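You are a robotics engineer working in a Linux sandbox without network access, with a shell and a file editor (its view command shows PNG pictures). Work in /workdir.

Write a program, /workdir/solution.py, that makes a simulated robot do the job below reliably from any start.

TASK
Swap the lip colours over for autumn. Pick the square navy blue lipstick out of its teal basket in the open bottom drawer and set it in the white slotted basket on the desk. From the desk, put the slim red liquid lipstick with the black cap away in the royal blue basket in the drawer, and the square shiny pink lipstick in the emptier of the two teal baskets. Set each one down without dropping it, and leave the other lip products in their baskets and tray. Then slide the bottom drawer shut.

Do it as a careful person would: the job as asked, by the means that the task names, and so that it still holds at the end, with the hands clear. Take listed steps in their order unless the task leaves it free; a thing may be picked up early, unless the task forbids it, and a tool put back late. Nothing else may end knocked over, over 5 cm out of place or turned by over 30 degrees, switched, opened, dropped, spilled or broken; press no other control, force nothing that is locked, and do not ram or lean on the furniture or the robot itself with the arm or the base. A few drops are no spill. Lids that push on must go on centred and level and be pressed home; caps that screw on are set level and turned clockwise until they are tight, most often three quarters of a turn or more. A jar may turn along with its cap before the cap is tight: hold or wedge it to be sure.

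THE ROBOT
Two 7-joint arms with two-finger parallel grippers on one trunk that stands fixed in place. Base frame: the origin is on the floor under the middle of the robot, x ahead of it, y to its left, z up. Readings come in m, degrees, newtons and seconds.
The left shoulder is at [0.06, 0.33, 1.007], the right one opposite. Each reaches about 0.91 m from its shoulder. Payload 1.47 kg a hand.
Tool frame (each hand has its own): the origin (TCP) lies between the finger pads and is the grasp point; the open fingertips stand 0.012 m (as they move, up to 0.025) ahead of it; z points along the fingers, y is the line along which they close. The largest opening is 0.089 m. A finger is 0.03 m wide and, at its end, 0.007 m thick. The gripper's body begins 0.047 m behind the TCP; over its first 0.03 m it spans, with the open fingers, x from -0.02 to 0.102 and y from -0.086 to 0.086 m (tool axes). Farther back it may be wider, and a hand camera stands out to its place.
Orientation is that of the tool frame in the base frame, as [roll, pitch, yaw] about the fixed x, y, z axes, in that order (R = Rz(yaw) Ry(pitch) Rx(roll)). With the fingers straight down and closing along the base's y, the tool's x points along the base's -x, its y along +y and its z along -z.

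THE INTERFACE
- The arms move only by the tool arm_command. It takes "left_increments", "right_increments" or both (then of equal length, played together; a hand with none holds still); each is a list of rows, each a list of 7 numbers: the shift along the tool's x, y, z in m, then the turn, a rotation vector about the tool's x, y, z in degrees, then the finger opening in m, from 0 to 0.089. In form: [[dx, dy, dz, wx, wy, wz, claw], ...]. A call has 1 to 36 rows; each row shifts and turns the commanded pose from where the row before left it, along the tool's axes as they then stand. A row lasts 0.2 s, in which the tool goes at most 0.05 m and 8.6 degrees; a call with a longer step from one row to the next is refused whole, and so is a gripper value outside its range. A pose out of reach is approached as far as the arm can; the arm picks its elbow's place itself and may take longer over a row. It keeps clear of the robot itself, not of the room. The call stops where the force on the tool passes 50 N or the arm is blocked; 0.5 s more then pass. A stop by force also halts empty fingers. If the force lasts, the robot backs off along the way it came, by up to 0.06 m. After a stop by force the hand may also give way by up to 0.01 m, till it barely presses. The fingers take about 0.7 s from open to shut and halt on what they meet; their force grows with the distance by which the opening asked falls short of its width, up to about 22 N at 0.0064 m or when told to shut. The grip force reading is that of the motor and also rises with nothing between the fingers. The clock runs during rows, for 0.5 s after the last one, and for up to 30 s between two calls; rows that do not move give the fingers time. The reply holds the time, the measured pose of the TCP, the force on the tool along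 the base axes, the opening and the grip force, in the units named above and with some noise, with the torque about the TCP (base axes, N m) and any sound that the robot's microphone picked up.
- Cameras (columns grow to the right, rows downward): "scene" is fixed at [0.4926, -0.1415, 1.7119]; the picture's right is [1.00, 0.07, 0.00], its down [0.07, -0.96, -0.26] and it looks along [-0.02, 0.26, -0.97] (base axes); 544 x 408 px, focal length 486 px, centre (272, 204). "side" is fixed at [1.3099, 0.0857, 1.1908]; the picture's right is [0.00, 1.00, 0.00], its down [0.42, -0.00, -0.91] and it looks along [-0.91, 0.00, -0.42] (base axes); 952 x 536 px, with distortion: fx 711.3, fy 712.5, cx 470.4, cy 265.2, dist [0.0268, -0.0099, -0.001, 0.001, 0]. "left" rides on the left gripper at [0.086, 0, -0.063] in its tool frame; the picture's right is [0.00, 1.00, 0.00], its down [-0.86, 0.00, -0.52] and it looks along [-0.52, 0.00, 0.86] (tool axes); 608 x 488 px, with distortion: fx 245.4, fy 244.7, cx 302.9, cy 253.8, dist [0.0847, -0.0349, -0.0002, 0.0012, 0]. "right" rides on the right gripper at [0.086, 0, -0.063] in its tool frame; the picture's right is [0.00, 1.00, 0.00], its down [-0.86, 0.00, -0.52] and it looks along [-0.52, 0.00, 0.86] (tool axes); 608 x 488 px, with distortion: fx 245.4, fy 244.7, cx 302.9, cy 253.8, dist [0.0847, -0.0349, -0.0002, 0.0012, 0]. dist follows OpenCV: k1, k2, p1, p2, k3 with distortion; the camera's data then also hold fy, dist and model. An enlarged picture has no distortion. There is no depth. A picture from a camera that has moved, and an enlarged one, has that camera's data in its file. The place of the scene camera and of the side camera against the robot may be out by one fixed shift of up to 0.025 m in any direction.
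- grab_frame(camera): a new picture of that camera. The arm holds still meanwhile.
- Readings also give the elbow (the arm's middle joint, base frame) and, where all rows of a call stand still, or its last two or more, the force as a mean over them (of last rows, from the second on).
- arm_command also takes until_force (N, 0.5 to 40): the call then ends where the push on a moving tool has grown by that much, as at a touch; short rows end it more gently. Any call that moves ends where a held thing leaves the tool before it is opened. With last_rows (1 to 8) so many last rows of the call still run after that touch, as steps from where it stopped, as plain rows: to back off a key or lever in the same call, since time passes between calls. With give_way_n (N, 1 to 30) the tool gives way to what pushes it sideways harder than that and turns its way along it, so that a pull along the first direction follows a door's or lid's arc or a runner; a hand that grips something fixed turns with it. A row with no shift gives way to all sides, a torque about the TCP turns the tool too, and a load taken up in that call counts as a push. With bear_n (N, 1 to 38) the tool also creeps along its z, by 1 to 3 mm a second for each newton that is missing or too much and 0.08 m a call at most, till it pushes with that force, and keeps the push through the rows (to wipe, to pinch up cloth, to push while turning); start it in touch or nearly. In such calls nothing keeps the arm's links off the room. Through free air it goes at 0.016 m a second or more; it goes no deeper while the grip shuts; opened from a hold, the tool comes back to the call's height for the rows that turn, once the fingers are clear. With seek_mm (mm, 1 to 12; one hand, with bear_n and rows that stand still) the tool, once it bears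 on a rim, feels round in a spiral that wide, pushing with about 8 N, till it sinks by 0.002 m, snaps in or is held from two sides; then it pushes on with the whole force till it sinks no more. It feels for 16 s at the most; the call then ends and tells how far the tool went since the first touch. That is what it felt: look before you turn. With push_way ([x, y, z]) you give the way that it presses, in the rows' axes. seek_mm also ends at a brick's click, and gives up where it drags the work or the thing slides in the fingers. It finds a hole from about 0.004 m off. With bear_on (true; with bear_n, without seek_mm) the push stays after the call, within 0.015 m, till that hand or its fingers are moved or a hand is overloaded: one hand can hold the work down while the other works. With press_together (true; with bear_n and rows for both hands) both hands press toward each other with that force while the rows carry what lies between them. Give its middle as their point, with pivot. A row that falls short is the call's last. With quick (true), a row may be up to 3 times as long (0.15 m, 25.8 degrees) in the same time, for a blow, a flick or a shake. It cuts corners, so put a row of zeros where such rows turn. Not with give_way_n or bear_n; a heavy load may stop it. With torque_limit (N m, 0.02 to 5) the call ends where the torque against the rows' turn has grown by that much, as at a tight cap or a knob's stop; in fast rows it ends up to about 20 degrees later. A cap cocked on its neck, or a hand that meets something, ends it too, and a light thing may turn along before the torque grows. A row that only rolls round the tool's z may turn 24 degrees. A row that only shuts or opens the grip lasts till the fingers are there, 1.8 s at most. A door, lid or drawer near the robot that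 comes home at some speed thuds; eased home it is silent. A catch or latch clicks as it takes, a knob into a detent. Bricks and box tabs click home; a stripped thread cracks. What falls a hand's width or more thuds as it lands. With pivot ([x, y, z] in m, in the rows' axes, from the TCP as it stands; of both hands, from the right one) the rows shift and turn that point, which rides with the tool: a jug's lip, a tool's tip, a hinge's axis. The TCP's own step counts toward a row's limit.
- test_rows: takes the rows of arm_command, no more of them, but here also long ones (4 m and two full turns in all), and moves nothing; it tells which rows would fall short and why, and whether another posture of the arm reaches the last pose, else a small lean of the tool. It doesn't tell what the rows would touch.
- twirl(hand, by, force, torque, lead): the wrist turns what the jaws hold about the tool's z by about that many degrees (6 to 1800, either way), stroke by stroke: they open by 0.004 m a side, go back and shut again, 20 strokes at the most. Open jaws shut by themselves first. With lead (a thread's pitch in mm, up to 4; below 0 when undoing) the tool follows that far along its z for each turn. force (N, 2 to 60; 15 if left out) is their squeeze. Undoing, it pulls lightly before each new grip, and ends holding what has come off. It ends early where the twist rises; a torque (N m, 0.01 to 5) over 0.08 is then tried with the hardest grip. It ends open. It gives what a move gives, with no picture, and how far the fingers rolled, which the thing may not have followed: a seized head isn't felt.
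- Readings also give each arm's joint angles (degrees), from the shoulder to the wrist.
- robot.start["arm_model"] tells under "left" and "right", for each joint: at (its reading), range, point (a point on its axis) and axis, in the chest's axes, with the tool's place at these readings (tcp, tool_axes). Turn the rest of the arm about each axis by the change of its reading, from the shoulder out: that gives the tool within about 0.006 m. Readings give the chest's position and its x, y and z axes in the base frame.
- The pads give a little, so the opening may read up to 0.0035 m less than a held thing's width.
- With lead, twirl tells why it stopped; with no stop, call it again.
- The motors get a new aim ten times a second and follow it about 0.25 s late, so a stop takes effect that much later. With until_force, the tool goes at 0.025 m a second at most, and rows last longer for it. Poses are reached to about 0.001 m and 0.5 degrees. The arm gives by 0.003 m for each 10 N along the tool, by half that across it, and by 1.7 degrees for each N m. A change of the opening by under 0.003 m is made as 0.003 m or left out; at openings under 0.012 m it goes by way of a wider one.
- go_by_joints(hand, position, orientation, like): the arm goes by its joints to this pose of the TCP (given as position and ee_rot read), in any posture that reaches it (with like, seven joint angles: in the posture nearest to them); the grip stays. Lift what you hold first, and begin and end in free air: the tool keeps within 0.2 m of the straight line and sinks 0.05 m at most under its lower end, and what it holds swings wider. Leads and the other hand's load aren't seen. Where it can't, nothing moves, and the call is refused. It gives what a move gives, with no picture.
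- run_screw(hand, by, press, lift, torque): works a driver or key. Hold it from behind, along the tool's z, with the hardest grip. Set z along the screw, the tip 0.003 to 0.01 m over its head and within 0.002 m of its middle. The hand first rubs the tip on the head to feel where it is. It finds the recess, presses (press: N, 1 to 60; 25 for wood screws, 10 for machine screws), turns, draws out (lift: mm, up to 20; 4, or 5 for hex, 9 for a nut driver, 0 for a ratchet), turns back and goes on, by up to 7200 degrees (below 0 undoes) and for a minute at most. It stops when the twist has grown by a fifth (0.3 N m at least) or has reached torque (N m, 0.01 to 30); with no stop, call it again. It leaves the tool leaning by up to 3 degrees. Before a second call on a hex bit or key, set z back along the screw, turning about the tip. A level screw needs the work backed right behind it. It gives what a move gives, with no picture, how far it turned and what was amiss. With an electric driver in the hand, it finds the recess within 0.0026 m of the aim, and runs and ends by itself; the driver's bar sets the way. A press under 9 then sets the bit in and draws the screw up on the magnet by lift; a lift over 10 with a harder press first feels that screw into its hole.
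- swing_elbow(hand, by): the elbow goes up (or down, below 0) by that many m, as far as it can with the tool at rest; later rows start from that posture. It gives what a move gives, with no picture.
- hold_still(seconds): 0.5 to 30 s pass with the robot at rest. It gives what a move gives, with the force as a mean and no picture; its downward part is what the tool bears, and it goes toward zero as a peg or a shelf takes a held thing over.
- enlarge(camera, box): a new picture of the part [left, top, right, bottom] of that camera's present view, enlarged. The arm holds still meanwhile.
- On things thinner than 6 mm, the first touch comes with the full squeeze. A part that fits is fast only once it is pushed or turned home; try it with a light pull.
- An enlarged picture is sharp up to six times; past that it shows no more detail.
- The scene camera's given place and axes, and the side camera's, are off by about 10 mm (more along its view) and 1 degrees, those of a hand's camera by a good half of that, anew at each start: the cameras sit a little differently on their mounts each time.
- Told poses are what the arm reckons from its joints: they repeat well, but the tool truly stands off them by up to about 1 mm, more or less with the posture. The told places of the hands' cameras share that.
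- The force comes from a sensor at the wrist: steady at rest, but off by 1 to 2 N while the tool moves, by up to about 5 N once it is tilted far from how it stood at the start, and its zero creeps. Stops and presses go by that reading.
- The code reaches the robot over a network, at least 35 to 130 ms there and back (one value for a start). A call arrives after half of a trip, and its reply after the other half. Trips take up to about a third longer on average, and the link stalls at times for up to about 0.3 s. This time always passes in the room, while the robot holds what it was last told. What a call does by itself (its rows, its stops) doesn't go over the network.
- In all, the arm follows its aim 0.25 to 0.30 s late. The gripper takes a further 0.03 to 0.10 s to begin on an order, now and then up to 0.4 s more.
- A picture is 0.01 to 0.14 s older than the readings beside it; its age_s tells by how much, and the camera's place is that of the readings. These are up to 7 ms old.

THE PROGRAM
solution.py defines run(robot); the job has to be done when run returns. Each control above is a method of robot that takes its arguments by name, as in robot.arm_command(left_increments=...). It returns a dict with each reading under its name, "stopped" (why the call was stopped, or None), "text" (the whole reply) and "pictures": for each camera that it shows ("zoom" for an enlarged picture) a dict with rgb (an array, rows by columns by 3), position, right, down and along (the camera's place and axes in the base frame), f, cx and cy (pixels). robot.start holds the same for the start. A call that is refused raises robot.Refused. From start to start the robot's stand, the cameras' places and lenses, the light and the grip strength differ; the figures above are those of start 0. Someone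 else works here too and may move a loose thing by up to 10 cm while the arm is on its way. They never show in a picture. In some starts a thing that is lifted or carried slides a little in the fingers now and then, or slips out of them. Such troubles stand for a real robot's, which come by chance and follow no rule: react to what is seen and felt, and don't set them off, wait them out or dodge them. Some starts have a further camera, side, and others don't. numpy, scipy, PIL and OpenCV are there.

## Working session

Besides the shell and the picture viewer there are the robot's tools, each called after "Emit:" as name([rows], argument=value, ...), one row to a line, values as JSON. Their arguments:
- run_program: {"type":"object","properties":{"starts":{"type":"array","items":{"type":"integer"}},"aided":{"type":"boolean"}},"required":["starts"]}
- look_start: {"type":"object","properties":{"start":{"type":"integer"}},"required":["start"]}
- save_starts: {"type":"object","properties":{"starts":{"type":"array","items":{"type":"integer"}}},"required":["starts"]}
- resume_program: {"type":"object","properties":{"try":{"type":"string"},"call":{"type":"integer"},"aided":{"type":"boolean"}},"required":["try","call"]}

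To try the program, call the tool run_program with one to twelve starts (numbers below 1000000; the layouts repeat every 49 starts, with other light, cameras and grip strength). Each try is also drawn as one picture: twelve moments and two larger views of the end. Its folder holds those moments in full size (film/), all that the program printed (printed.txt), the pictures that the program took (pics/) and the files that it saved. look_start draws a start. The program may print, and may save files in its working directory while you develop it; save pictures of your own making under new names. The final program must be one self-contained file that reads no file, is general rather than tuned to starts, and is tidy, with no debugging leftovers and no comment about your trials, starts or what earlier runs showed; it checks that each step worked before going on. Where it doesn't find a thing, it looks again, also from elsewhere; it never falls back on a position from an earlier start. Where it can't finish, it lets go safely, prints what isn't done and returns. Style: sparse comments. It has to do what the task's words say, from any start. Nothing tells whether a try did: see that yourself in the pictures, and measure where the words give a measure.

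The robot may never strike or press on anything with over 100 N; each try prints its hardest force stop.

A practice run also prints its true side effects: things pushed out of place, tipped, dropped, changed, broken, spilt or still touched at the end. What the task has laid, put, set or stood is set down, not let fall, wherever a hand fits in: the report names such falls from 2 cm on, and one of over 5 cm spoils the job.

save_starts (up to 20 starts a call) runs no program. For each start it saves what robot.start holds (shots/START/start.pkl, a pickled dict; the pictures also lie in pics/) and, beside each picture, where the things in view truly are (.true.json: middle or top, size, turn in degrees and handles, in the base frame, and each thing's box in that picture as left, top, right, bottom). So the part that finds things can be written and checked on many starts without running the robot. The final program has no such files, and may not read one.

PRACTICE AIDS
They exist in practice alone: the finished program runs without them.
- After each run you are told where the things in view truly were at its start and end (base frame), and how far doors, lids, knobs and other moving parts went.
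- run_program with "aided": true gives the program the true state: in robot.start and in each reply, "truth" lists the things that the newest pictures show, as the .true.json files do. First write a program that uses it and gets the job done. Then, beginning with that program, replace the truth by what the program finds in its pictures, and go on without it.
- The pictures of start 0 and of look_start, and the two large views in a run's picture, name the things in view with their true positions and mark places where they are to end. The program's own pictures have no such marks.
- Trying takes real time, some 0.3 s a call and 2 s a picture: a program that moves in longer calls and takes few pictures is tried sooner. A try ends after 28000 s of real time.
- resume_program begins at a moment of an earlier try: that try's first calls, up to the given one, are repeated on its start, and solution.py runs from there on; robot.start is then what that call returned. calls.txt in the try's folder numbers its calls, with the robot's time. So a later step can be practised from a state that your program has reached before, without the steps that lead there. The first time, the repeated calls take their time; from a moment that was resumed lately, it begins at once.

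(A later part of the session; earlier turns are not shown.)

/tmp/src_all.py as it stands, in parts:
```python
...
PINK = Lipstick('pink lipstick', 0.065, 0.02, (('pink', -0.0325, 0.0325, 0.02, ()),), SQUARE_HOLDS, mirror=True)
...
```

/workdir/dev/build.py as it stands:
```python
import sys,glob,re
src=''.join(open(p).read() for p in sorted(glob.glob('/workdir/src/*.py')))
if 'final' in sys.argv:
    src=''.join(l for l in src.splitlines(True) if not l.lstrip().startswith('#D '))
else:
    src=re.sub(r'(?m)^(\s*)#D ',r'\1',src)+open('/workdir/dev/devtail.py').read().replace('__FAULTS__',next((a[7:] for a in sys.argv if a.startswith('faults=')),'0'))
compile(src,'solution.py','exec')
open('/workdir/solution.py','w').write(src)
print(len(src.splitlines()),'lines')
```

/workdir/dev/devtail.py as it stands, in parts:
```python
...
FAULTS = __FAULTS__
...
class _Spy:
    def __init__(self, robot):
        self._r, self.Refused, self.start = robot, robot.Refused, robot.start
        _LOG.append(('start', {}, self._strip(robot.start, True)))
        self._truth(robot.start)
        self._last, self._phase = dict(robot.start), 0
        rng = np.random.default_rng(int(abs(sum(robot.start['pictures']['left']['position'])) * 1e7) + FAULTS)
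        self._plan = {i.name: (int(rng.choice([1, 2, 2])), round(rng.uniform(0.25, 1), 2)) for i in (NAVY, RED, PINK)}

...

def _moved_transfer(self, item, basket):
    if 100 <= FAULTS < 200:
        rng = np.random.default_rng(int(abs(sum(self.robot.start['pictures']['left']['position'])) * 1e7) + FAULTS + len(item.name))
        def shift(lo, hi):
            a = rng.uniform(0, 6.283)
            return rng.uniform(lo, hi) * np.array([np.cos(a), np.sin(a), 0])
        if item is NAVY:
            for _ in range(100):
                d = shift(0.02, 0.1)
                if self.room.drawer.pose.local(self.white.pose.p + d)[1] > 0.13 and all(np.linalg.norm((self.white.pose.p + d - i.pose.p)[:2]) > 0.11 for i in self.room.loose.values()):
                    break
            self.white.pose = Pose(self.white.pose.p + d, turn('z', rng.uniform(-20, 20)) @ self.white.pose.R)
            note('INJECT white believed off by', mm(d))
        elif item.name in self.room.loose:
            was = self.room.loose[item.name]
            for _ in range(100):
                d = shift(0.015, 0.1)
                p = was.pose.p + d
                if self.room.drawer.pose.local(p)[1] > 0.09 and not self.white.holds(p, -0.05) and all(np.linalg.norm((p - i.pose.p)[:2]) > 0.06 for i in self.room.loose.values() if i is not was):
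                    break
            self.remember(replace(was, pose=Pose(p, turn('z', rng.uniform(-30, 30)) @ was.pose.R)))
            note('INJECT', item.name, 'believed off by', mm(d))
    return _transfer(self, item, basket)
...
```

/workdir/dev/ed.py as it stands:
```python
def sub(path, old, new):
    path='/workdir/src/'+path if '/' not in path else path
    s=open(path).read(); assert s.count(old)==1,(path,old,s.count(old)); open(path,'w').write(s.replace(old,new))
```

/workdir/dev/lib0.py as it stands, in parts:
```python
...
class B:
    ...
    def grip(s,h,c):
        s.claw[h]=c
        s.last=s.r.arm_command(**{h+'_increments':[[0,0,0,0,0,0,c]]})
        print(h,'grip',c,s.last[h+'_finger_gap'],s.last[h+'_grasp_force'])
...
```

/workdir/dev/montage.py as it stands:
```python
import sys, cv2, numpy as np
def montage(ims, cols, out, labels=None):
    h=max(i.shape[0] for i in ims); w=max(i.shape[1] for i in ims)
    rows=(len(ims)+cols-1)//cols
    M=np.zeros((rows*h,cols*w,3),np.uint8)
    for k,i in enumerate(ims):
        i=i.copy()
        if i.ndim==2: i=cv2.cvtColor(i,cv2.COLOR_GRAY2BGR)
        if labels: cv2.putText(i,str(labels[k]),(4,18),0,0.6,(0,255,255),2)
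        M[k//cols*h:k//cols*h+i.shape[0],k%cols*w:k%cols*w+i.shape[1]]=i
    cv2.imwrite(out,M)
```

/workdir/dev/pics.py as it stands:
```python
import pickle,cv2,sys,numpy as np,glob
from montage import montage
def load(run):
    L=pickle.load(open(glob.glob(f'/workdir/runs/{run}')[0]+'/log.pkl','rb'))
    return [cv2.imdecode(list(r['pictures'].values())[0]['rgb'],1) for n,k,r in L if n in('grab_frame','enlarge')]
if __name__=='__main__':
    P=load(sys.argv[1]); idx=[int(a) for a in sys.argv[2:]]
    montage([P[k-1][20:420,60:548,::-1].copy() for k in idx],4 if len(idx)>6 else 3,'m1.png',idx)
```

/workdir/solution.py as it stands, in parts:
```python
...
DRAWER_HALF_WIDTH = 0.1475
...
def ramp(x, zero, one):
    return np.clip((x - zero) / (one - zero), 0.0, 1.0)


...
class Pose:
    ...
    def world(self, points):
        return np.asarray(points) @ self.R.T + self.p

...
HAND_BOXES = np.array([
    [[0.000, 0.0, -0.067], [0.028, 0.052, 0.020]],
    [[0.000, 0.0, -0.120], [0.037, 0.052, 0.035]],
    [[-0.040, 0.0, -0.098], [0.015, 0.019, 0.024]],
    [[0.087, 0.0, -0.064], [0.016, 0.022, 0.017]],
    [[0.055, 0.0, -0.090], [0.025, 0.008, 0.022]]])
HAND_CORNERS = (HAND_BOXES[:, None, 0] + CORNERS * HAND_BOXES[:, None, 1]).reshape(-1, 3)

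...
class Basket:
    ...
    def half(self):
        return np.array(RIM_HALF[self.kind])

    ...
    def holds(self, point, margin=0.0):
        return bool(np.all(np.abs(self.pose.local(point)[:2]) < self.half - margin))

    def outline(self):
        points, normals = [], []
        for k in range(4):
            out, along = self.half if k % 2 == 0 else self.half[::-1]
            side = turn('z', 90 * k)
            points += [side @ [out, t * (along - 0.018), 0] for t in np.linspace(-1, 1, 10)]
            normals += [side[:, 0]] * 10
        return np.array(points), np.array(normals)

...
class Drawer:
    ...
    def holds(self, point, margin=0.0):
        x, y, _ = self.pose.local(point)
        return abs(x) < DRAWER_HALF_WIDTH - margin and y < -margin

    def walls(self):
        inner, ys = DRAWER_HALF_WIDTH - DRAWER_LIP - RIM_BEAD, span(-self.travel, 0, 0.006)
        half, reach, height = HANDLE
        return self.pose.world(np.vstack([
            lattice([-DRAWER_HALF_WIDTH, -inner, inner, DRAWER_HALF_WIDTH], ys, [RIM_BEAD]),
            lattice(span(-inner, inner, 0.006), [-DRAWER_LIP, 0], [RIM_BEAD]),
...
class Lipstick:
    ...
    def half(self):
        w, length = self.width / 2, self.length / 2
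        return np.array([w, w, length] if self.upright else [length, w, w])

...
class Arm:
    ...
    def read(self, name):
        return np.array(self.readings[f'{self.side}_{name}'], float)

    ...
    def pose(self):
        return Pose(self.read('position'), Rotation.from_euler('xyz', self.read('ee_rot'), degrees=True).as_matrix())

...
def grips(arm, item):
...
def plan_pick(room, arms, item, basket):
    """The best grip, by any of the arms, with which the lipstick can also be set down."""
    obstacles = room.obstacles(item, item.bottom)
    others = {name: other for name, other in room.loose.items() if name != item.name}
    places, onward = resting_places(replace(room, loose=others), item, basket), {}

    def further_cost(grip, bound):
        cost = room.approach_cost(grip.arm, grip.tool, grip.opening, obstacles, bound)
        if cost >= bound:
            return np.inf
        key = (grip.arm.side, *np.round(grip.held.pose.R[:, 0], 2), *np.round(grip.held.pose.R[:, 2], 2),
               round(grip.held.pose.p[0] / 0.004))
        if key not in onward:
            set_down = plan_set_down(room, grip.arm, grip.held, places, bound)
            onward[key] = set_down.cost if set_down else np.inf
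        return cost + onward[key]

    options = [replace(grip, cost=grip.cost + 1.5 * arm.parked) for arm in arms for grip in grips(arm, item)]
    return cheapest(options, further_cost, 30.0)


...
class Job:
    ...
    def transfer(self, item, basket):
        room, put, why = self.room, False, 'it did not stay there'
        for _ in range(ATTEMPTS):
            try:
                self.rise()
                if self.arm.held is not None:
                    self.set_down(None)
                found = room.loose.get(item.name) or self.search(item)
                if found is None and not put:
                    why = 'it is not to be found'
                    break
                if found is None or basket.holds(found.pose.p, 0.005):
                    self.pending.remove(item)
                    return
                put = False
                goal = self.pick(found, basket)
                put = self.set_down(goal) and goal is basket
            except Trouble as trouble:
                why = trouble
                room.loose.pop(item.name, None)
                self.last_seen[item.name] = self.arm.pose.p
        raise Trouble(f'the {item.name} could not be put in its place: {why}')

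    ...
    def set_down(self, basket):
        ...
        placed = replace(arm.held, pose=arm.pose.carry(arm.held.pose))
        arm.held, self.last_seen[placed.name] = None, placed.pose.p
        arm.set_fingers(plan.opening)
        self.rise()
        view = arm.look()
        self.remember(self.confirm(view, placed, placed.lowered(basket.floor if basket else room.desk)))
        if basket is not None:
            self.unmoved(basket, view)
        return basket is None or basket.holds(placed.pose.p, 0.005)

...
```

```bash
cd /workdir && python - <<'E'
import sys; sys.path.insert(0,'dev')
from pics import load
from montage import montage
A=load('024_start725394'); B=load('024_start74951'); C=load('024_start127568')
ims=[A[25],A[27],B[33],B[34],B[36],C[17]]
montage([p[20:420,60:548,::-1].copy() for p in ims],3,'m1.png',['A26','A28','B34','B35','B37','C18'])
E
ls -la m1.png dev/m1.png
```

```text
-rw-r--r-- 1 agent agent 2104357 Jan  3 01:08 dev/m1.png
-rw-r--r-- 1 agent agent 1910677 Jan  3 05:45 m1.png
```

View /workdir/m1.png

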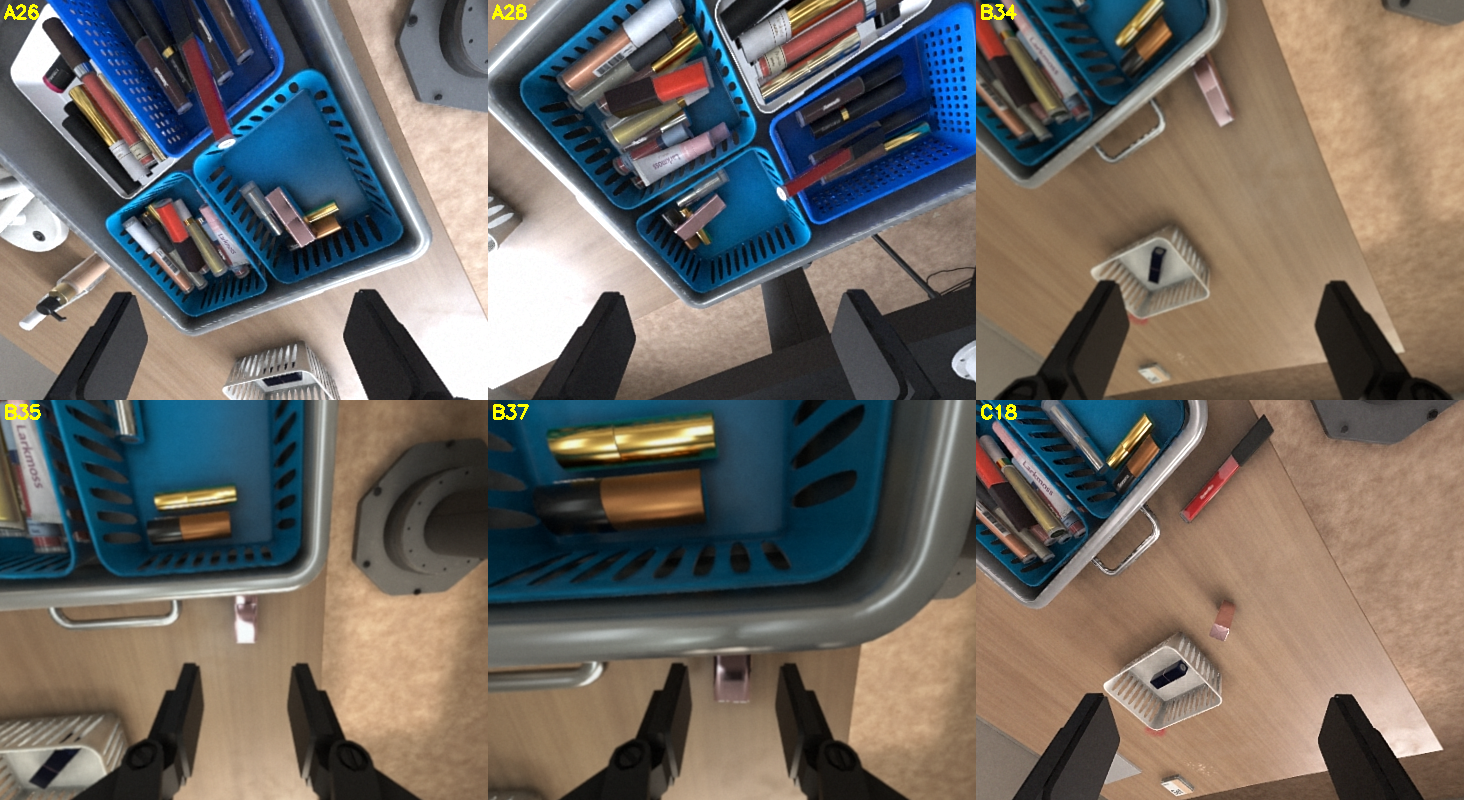

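```bash
cd /workdir && cp -r src /tmp/src_v2 && ls src && python - <<'E'
import sys; sys.path.insert(0,'dev')
from ed import sub
import glob
def where(s):
    return [p.split('/')[-1] for p in sorted(glob.glob('src/*.py')) if s in open(p).read()][0]
def rep(old,new): sub(where(old),old,new)
rep('''    def outline(self):
        points, normals = [], []
''','''    def contains(self, item):
        """Whether a lipstick is down in the basket, rather than resting on its rim."""
        upper_end = item.pose.p[2] + item.half[0] * abs(item.pose.R[2, 0])
        return self.holds(item.pose.p, 0.005) and upper_end < self.pose.p[2]

    def outline(self):
        points, normals = [], []
''')
rep('''        return abs(x) < DRAWER_HALF_WIDTH - margin and y < -margin
''','''        return abs(x) < DRAWER_HALF_WIDTH - margin and y < -margin

    def hides(self, point, eye):
        """Whether the drawer stands between the eye and a point beside it."""
        crossing = point + (eye - point) * ramp(self.pose.p[2], point[2], eye[2])
        return self.holds(crossing) and not self.holds(point)
''')
rep('''HAND_CORNERS = (HAND_BOXES''','''HAND_CAMERA = np.array([0.086, 0.0, -0.063])
HAND_CORNERS = (HAND_BOXES''')
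rep('''    options = [replace(grip, cost=grip.cost + 1.5 * arm.parked) for arm in arms for grip in grips(arm, item)]
''','''    def drawback(grip):
        return 1.5 * grip.arm.parked + 6 * room.drawer.hides(item.pose.p, grip.tool.world(HAND_CAMERA))

    options = [replace(grip, cost=grip.cost + drawback(grip)) for arm in arms for grip in grips(arm, item)]
''')
rep('if found is None or basket.holds(found.pose.p, 0.005):','if found is None or basket.contains(found):')
rep('return basket is None or basket.holds(placed.pose.p, 0.005)','return basket is None or basket.contains(placed)')
E
python dev/build.py final && diff /tmp/final_v2.py solution.py; python dev/build.py faults=5
```

```text
a_base.py
b_view.py
c_item.py
d_arm.py
e_plan.py
f_job.py
1567 lines
141a142
> HAND_CAMERA = np.array([0.086, 0.0, -0.063])
357a359,363
>     def contains(self, item):
>         """Whether a lipstick is down in the basket, rather than resting on its rim."""
>         upper_end = item.pose.p[2] + item.half[0] * abs(item.pose.R[2, 0])
>         return self.holds(item.pose.p, 0.005) and upper_end < self.pose.p[2]
> 
408a415,419
>     def hides(self, point, eye):
>         """Whether the drawer stands between the eye and a point beside it."""
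>         crossing = point + (eye - point) * ramp(self.pose.p[2], point[2], eye[2])
>         return self.holds(crossing) and not self.holds(point)
> 
1159c1170,1173
<     options = [replace(grip, cost=grip.cost + 1.5 * arm.parked) for arm in arms for grip in grips(arm, item)]
---
>     def drawback(grip):
>         return 1.5 * grip.arm.parked + 6 * room.drawer.hides(item.pose.p, grip.tool.world(HAND_CAMERA))
> 
>     options = [replace(grip, cost=grip.cost + drawback(grip)) for arm in arms for grip in grips(arm, item)]
1406c1420
<                 if found is None or basket.holds(found.pose.p, 0.005):
---
>                 if found is None or basket.contains(found):
1499c1513
<         return basket is None or basket.holds(placed.pose.p, 0.005)
---
>         return basket is None or basket.contains(placed)
1727 lines
```

Emit:
run_program(starts=[74951,725394], aided=true)

```text
start 74951: the program ran to its end; ended at 200 s after 87 calls; force stops 0; side effects: lipstick slimgold was pushed out of place; picture: runs/025_start74951/film.png
truly, at the start (base frame, m): navy-cased mocha lipstick middle [0.609, -0.098, 0.74], turned 163.0 degrees; white basket top [0.82, 0.2, 0.722], turned -90.0 degrees; red liquid lipstick middle [0.61, 0.156, 0.728], turned 180.0 degrees; blue basket top [0.643, -0.247, 0.73], turned 179.0 degrees; pink-cased rose lipstick middle [0.68, 0.16, 0.735], turned 180.0 degrees; nudes basket top [0.632, -0.083, 0.73], turned -179.0 degrees; lip drawer middle [0.7, -0.183, 0.747], slid to 0.32 (shut 0.0, open 0.32); teal-cased black mascara middle [0.625, -0.401, 0.832], turned 180.0 degrees; blue basket middle [0.643, -0.247, 0.756], turned 179.0 degrees; copper lip gloss middle [0.618, -0.237, 0.738], turned 177.0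 degrees; nude lip liner middle [0.598, -0.415, 0.828], turned 180.0 degrees; plum liquid lipstick middle [0.639, -0.237, 0.738], turned 177.0 degrees; black-cased dark red lipstick middle [0.663, -0.225, 0.739], turned 177.0 degrees; copper lip gloss cap middle [0.617, -0.258, 0.738], turned 177.0 degrees; navy-cased mocha lipstick cap middle [0.599, -0.13, 0.74], turned 163.0 degrees; plum liquid lipstick cap middle [0.638, -0.259, 0.738], turned 177.0 degrees
truly, at the end (base frame, m): navy-cased mocha lipstick middle [0.628, -0.055, 0.74], turned -171.0 degrees; white basket top [0.82, 0.2, 0.722], turned -90.0 degrees; red liquid lipstick middle [0.61, 0.156, 0.728], turned 180.0 degrees; blue basket top [0.643, -0.247, 0.73], turned 179.0 degrees; pink-cased rose lipstick middle [0.68, 0.16, 0.735], turned 180.0 degrees; nudes basket top [0.632, -0.082, 0.73], turned -179.0 degrees; lip drawer middle [0.7, -0.183, 0.747], slid to 0.32 (shut 0.0, open 0.32); hand mirror middle [0.7, -0.47, 1.026], turned -172.0 degrees; nude lip liner middle [0.598, -0.415, 0.828], turned 180.0 degrees; contour palette lid middle [0.632, -0.61, 0.93], turned to -0.0 degrees (shut 0.0, open 125.0)
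truly, parts that move: lip drawer slides from 0 (shut) to 320 (open) mm: 320 at the start, 320 to 320 on the way, 320 at the end; clear-capped taupe lipstick sleeve turns from 0 (shut) to 540 (open) degrees: 0 at the start, 0 to 0 on the way, 0 at the end; contour palette lid turns from 0 (shut) to 125 (open) degrees: -0 at the start, -0 to -0 on the way, -0 at the end
Not done: putting the navy lipstick in the white basket, putting the red liquid lipstick in the blue basket, putting the pink lipstick in the emptier teal basket, shutting the drawer (the navy lipstick could not be put in its place: there is no room to grip the navy lipstick).

start 725394: the program ran to its end; ended at 309 s after 115 calls; force stops 0; side effects: none; picture: runs/025_start725394/film.png
truly, at the start (base frame, m): navy-cased mocha lipstick middle [0.509, -0.098, 0.74], turned 163.0 degrees; white basket top [0.72, 0.2, 0.722], turned -90.0 degrees; red liquid lipstick middle [0.51, 0.156, 0.728], turned 180.0 degrees; blue basket top [0.543, -0.247, 0.73], turned 179.0 degrees; pink-cased rose lipstick middle [0.58, 0.16, 0.735], turned 180.0 degrees; nudes basket top [0.532, -0.083, 0.73], turned -179.0 degrees; lip drawer middle [0.6, -0.183, 0.747], slid to 0.32 (shut 0.0, open 0.32); bronzer compact lid middle [0.585, -0.38, 0.93], turned to -0.0 degrees (shut 0.0, open 125.0); blush compact lid middle [0.675, -0.38, 0.93], turned to -0.0 degrees (shut 0.0, open 125.0); blue basket middle [0.543, -0.247, 0.756], turned 179.0 degrees; gold-cased chestnut lipstick middle [0.619, -0.199, 0.757], turned 177.0 degrees; gold-cased chestnut lipstick cap middle [0.617, -0.24, 0.757], turned 177.0 degrees; coral lip gloss middle [0.635, -0.231, 0.757], turned 174.0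 degrees; black-cased dark red lipstick middle [0.563, -0.225, 0.739], turned 177.0 degrees; plum liquid lipstick middle [0.539, -0.237, 0.738], turned 177.0 degrees; teal-cased black mascara middle [0.525, -0.401, 0.832], turned 180.0 degrees
truly, at the end (base frame, m): navy-cased mocha lipstick middle [0.705, 0.199, 0.732], turned -89.0 degrees; white basket top [0.721, 0.2, 0.722], turned -90.0 degrees; red liquid lipstick middle [0.55, -0.549, 0.738], turned -97.0 degrees; pink-cased rose lipstick middle [0.543, -0.378, 0.752], turned 178.0 degrees; nudes basket top [0.531, -0.404, 0.73], turned -179.0 degrees; lip drawer middle [0.6, -0.503, 0.747], slid to -0.0 (shut 0.0, open 0.32); hand mirror middle [0.6, -0.47, 1.026], turned -172.0 degrees; bronzer compact lid middle [0.585, -0.38, 0.93], turned to -0.0 degrees (shut 0.0, open 125.0); face drawer middle [0.6, -0.503, 0.939], slid to 0.0 (shut 0.0, open 0.32); comb middle [0.6, -0.62, 1.022], turned 174.0 degrees; violet-cased blue mascara cap middle [0.499, -0.597, 0.833], turned -179.0 degrees; green liquid eyeshadow cap middle [0.524, -0.596, 0.832], turned 177.0 degrees; eye drawer middle [0.6, -0.503, 0.843], slid to 0.0 (shut 0.0, open 0.32); blush compact lid middle [0.675, -0.38, 0.93], turned to -0.0 degrees (shut 0.0, open 125.0)
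truly, parts that move: lip drawer slides from 0 (shut) to 320 (open) mm: 320 at the start, -0 to 320 on the way, -0 at the end; bronzer compact lid turns from 0 (shut) to 125 (open) degrees: -0 at the start, -0 to -0 on the way, -0 at the end; blush compact lid turns from 0 (shut) to 125 (open) degrees: -0 at the start, -0 to -0 on the way, -0 at the end; face drawer slides from 0 (shut) to 320 (open) mm: 0 at the start, 0 to 0 on the way, 0 at the end; eye drawer slides from 0 (shut) to 320 (open) mm: 0 at the start, 0 to 0 on the way, 0 at the end; clear-capped taupe lipstick sleeve turns from 0 (shut) to 540 (open) degrees: 0 at the start, 0 to 0 on the way, 0 at the end; green eyeshadow palette lid turns from 0 (shut) to 125 (open) degrees: -0 at the start, -0 to -0 on the way, -0 at the end
```

```bash
cd /workdir && python dev/build.py final; python dev/judge.py 025; sed -n '/INJECT slip red/,/INJECT slip pink/p' runs/025_start725394/notes.txt | head -40 | cut -c1-190
```

```text
1567 lines
025_start725394 [ 600. -183.] 115 calls llllr navy [-16, -1, -16] red [6, 17, -18] pink [11, 27, -4] drawer -0.0
       [24 p8 t54] trouble the navy lipstick slipped out of the fingers
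       [58 p18 t142] trouble the red liquid lipstick slipped out of the fingers
       [94 p30 t246] trouble the pink lipstick slipped out of the fingers
025_start74951 [ 700. -183.] 87 calls l navy [-192, -255, -8] red [-33, 403, -28] pink [48, 242, -21] drawer 0.32
       [25 p8 t57] trouble the navy lipstick slipped out of the fingers
       [37 p14 t73] trouble there is no room to grip the navy lipstick
       [45 p18 t92] trouble there is no room to grip the navy lipstick
       [53 p22 t111] trouble there is no room to grip the navy lipstick
       [61 p26 t129] trouble there is no room to grip the navy lipstick
       [69 p30 t148] trouble there is no room to grip the navy lipstick
       [77 p34 t167] trouble there is no room to grip the navy lipstick
       [85 p38 t186] trouble there is no room to grip the navy lipstick
[57 p18 t136] INJECT slip red liquid lipstick (2, 0.95)
[58 p18 t142]    stopped: the held thing left the tool (injected)
[58 p18 t142]    TRUE red liquid lipstick (531 -192 783) 179.0 115 
[58 p18 t142] trouble the red liquid lipstick slipped out of the fingers
[67 p22 t158] recognise red liquid lipstick 24 ['L(529.4 -209.1 770.9) h84 q0.72', 'L(529.4 -209.1 770.8) h84 q0.72', 'L(529.4 -209.1 770.8) h84 q0.72', 'L(530.7 -171 785.5) h-90 q0.80']
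[67 p22 t158] grip left cost 5.4 p (527 -206 794) lean [ 7. -1.] yaw 84 ext 0.614 open 0.039 hold (-3 -0 23)
[69 p23 t174] confirm L(529.4 -209.1 770.9) h84 q0.72 -> L(526.8 -194.7 770.9) h79 q0.58
[69 p23 t174] grip left cost 8.5 p (526 -197 786) lean [ -2. -10.] yaw -101 ext 0.603 open 0.031 hold (-5 0 15)
[71 p24 t185] confirm L(526.8 -194.7 770.9) h79 q0.58 -> L(530.3 -206.9 770.9) h89 q0.87
[71 p24 t185] grip left cost 5.5 p (528 -204 794) lean [ 7. -0.] yaw 89 ext 0.615 open 0.039 hold (-3 -0 23)
[73 p25 t197] confirm L(530.3 -206.9 770.9) h89 q0.87 -> L(529.1 -199.5 770.9) h84 q0.70
[75 p26 t200] confirm L(529.1 -199.5 770.9) h84 q0.70 -> L(525.1 -193.3 770.9) h82 q0.42
[77 p26 t206]    TRUE red liquid lipstick (529 -193 783) 174.0 116 
[77 p26 t206] gripped 0.0151 27.6 [ 0.2 -0.1  0.7]
[78 p26 t208]    TRUE red liquid lipstick (526 -193 857) 174.0 116 
[78 p26 t208] set down left cost 7.9 p (544 -235 765) lean [ -1. -40.] yaw 89 ext 0.571 open 0.025 hold (-3 -0 15)
[79 p26 t211]    TRUE red liquid lipstick (544 -221 856) 179.0 76 
[80 p27 t211] basket blue 1.0 (-0.8 -1.1 0.2)
[81 p27 t214]    TRUE red liquid lipstick (545 -221 776) 179.0 77 
[82 p27 t217]    stopped: stopped in row 8 (left hand): FELT
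[82 p27 t217]    TRUE red liquid lipstick (544 -227 771) 179.0 77 
[82 p27 t217] touched (-0.5 -0.3 -12.1) [0.1 0.4 0.2]
[84 p27 t219]    TRUE red liquid lipstick (550 -229 737) -83.0 90 
[85 p27 t221]    TRUE red liquid lipstick (550 -229 738) -98.0 90 
[86 p28 t221] confirm L(543.4 -239.4 765.1) h89 q0.87 -> L(549.9 -236.7 765.1) h89 q0.49
[86 p28 t221] basket blue 1.0 (0 -0.9 0.2)
[86 p28 t221] grip left cost 0.2 p (581 159 765) lean [0. 0.] yaw -93 ext 0.472 open 0.044 hold (0 0 12)
[88 p29 t230] confirm U(580.8 159 752.6) h-3 q0.72 -> U(580.3 158.8 752.6) h-1 q0.81
[90 p30 t234] confirm U(580.3 158.8 752.6) h-1 q0.81 -> U(581.4 159.2 752.6) h-7 q0.73
[92 p30 t239] gripped 0.0199 27.9 [0.3 0.1 0.2]
[93 p30 t241]    TRUE pink-cased rose lipstick (581 160 829) 179.0 0 
[93 p30 t241] set down left cost 0.6 p (524 -83 775) lean [0. 0.] yaw -89 ext 0.545 open 0.030 hold (0 0 13)
[93 p30 t241] INJECT slip pink lipstick (2, 0.82)
```

```bash
cd /workdir && python - <<'E'
p='dev/devtail.py'; s=open(p).read()
s=s.replace('''def _moved_transfer(self, item, basket):
''','''def _moved_transfer(self, item, basket):
    if FAULTS == 300 and item is not PINK:
        return self.pending.remove(item)
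''')
s=s.replace("rng = np.random.default_rng(int(abs(sum(robot.start['pictures']['left']['position'])) * 1e7) + FAULTS)\n        self._plan","rng = np.random.default_rng(0 if FAULTS == 300 else int(abs(sum(robot.start['pictures']['left']['position'])) * 1e7) + FAULTS)\n        self._plan")
open(p,'w').write(s)
E
python dev/build.py faults=300; sed -n 88,92p runs/024_start74951/calls.txt
```

```text
1729 lines
88 210.4 s arm_command
89 212.9 s arm_command
90 217.9 s arm_command
91 220.9 s arm_command
92 220.9 s grab_frame
```

Emit:
resume_program(try="024_start74951", call=90, aided=true)

```text
start 74951: the program ran to its end; ended at 354 s after 56 calls; force stops 0; side effects: none; picture: runs/026_start74951/film.png
truly, at the start (base frame, m): navy-cased mocha lipstick middle [0.609, -0.098, 0.74], turned 163.0 degrees; white basket top [0.82, 0.2, 0.722], turned -90.0 degrees; red liquid lipstick middle [0.61, 0.156, 0.728], turned 180.0 degrees; blue basket top [0.643, -0.247, 0.73], turned 179.0 degrees; pink-cased rose lipstick middle [0.68, 0.16, 0.735], turned 180.0 degrees; nudes basket top [0.632, -0.083, 0.73], turned -179.0 degrees; lip drawer middle [0.7, -0.183, 0.747], slid to 0.32 (shut 0.0, open 0.32); teal-cased black mascara middle [0.625, -0.401, 0.832], turned 180.0 degrees; blue basket middle [0.643, -0.247, 0.756], turned 179.0 degrees; copper lip gloss middle [0.618, -0.237, 0.738], turned 177.0 degrees; nude lip liner middle [0.598, -0.415, 0.828], turned 180.0 degrees; plum liquid lipstick middle [0.639, -0.237, 0.738], turned 177.0 degrees; black-cased dark red lipstick middle [0.663, -0.225, 0.739], turned 177.0 degrees; copper lip gloss cap middle [0.617, -0.258, 0.738], turned 177.0 degrees; navy-cased mocha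 lipstick cap middle [0.599, -0.13, 0.74], turned 163.0 degrees; plum liquid lipstick cap middle [0.638, -0.259, 0.738], turned 177.0 degrees
truly, at the end (base frame, m): navy-cased mocha lipstick middle [0.813, 0.187, 0.732], turned -47.0 degrees; white basket top [0.82, 0.2, 0.722], turned -90.0 degrees; red liquid lipstick middle [0.629, -0.551, 0.754], turned 177.0 degrees; pink-cased rose lipstick middle [0.627, -0.406, 0.744], turned -18.0 degrees; lip drawer middle [0.7, -0.503, 0.747], slid to -0.0 (shut 0.0, open 0.32); hand mirror middle [0.7, -0.47, 1.026], turned -172.0 degrees; contour palette lid middle [0.632, -0.61, 0.93], turned to -0.0 degrees (shut 0.0, open 125.0)
truly, parts that move: lip drawer slides from 0 (shut) to 320 (open) mm: 320 at the start, -0 to 320 on the way, -0 at the end; contour palette lid turns from 0 (shut) to 125 (open) degrees: -0 at the start, -0 to -0 on the way, -0 at the end; clear-capped taupe lipstick sleeve turns from 0 (shut) to 540 (open) degrees: 0 at the start, 0 to 0 on the way, 0 at the end; face drawer slides from 0 (shut) to 320 (open) mm: 0 at the start, 0 to 0 on the way, 0 at the end
```

```bash
cd /workdir && python dev/build.py final; ls -d runs/026*; grep -i 'pink\|grip\|confirm\|trouble\|Error\|set down' runs/026*/notes.txt | cut -c1-170 | head -30
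```

```text
1567 lines
runs/026_start74951
[0 p0 t0]    TRUE pink-cased rose lipstick (602 17 730) -4.0 90 
[29 p13 t265] recognise pink lipstick 35 ['L(602.6 35.8 730) h83 q0.77', 'U(951.7 295.3 752.5) h86 q0.61', 'U(951.7 295.3 752.5) h-4 q0.61', 'U(951.8 295.3 752.5) h-4 q0.
[29 p13 t265] grip left cost 4.4 p (604 49 747) lean [ -1. -10.] yaw 83 ext 0.524 open 0.044 hold (-10 0 19)
[31 p14 t279] confirm L(602.6 35.8 730) h83 q0.77 -> L(603 36.3 730) h85 q0.60
[33 p15 t284] confirm L(603 36.3 730) h85 q0.60 -> L(603.7 34.9 730) h87 q0.65
[36 p15 t290] gripped 0.02 27.8 [0.4 0.  1.2]
[37 p15 t293]    TRUE pink-cased rose lipstick (602 27 825) -5.0 47 
[37 p15 t293] set down left cost 3.1 p (633 -61 774) lean [ -2. -10.] yaw 76 ext 0.604 open 0.030 hold (-9 0 18)
[38 p15 t297]    TRUE pink-cased rose lipstick (626 -83 825) -14.0 47 
[40 p16 t300]    TRUE pink-cased rose lipstick (626 -83 759) -15.0 47 
[41 p16 t303]    TRUE pink-cased rose lipstick (626 -87 747) -15.0 47 
[43 p16 t306]    TRUE pink-cased rose lipstick (628 -85 744) -17.0 76 
[45 p17 t308] confirm L(629.2 -71.7 765.4) h75 q0.77 -> L(631 -77.9 740.1) h69 q0.73
[48 p17 t318]    TRUE pink-cased rose lipstick (627 -97 744) -17.0 76 
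[49 p17 t330]    TRUE pink-cased rose lipstick (627 -376 744) -18.0 75 
[50 p17 t332]    TRUE pink-cased rose lipstick (627 -392 744) -18.0 75 
[51 p17 t339]    TRUE pink-cased rose lipstick (627 -406 744) -18.0 75 
```

```bash
cd /workdir && python dev/build.py final && python -m py_compile solution.py && echo "long lines: $(awk 'length>120' solution.py | wc -l)"; grep -c '#D\|note(\|FAULTS\|truth\|open(' solution.py; cp solution.py /tmp/final_v3.py; md5sum solution.py; for s in 478924 600150 786996 111452 676026 496244 799018 287757 686598 946019 277903 97429; do ls -d runs/*start$s 2>/dev/null; done
```

```text
1567 lines
long lines: 0
0
d24d339eec22f426c7556510a7e03d0a  solution.py
```

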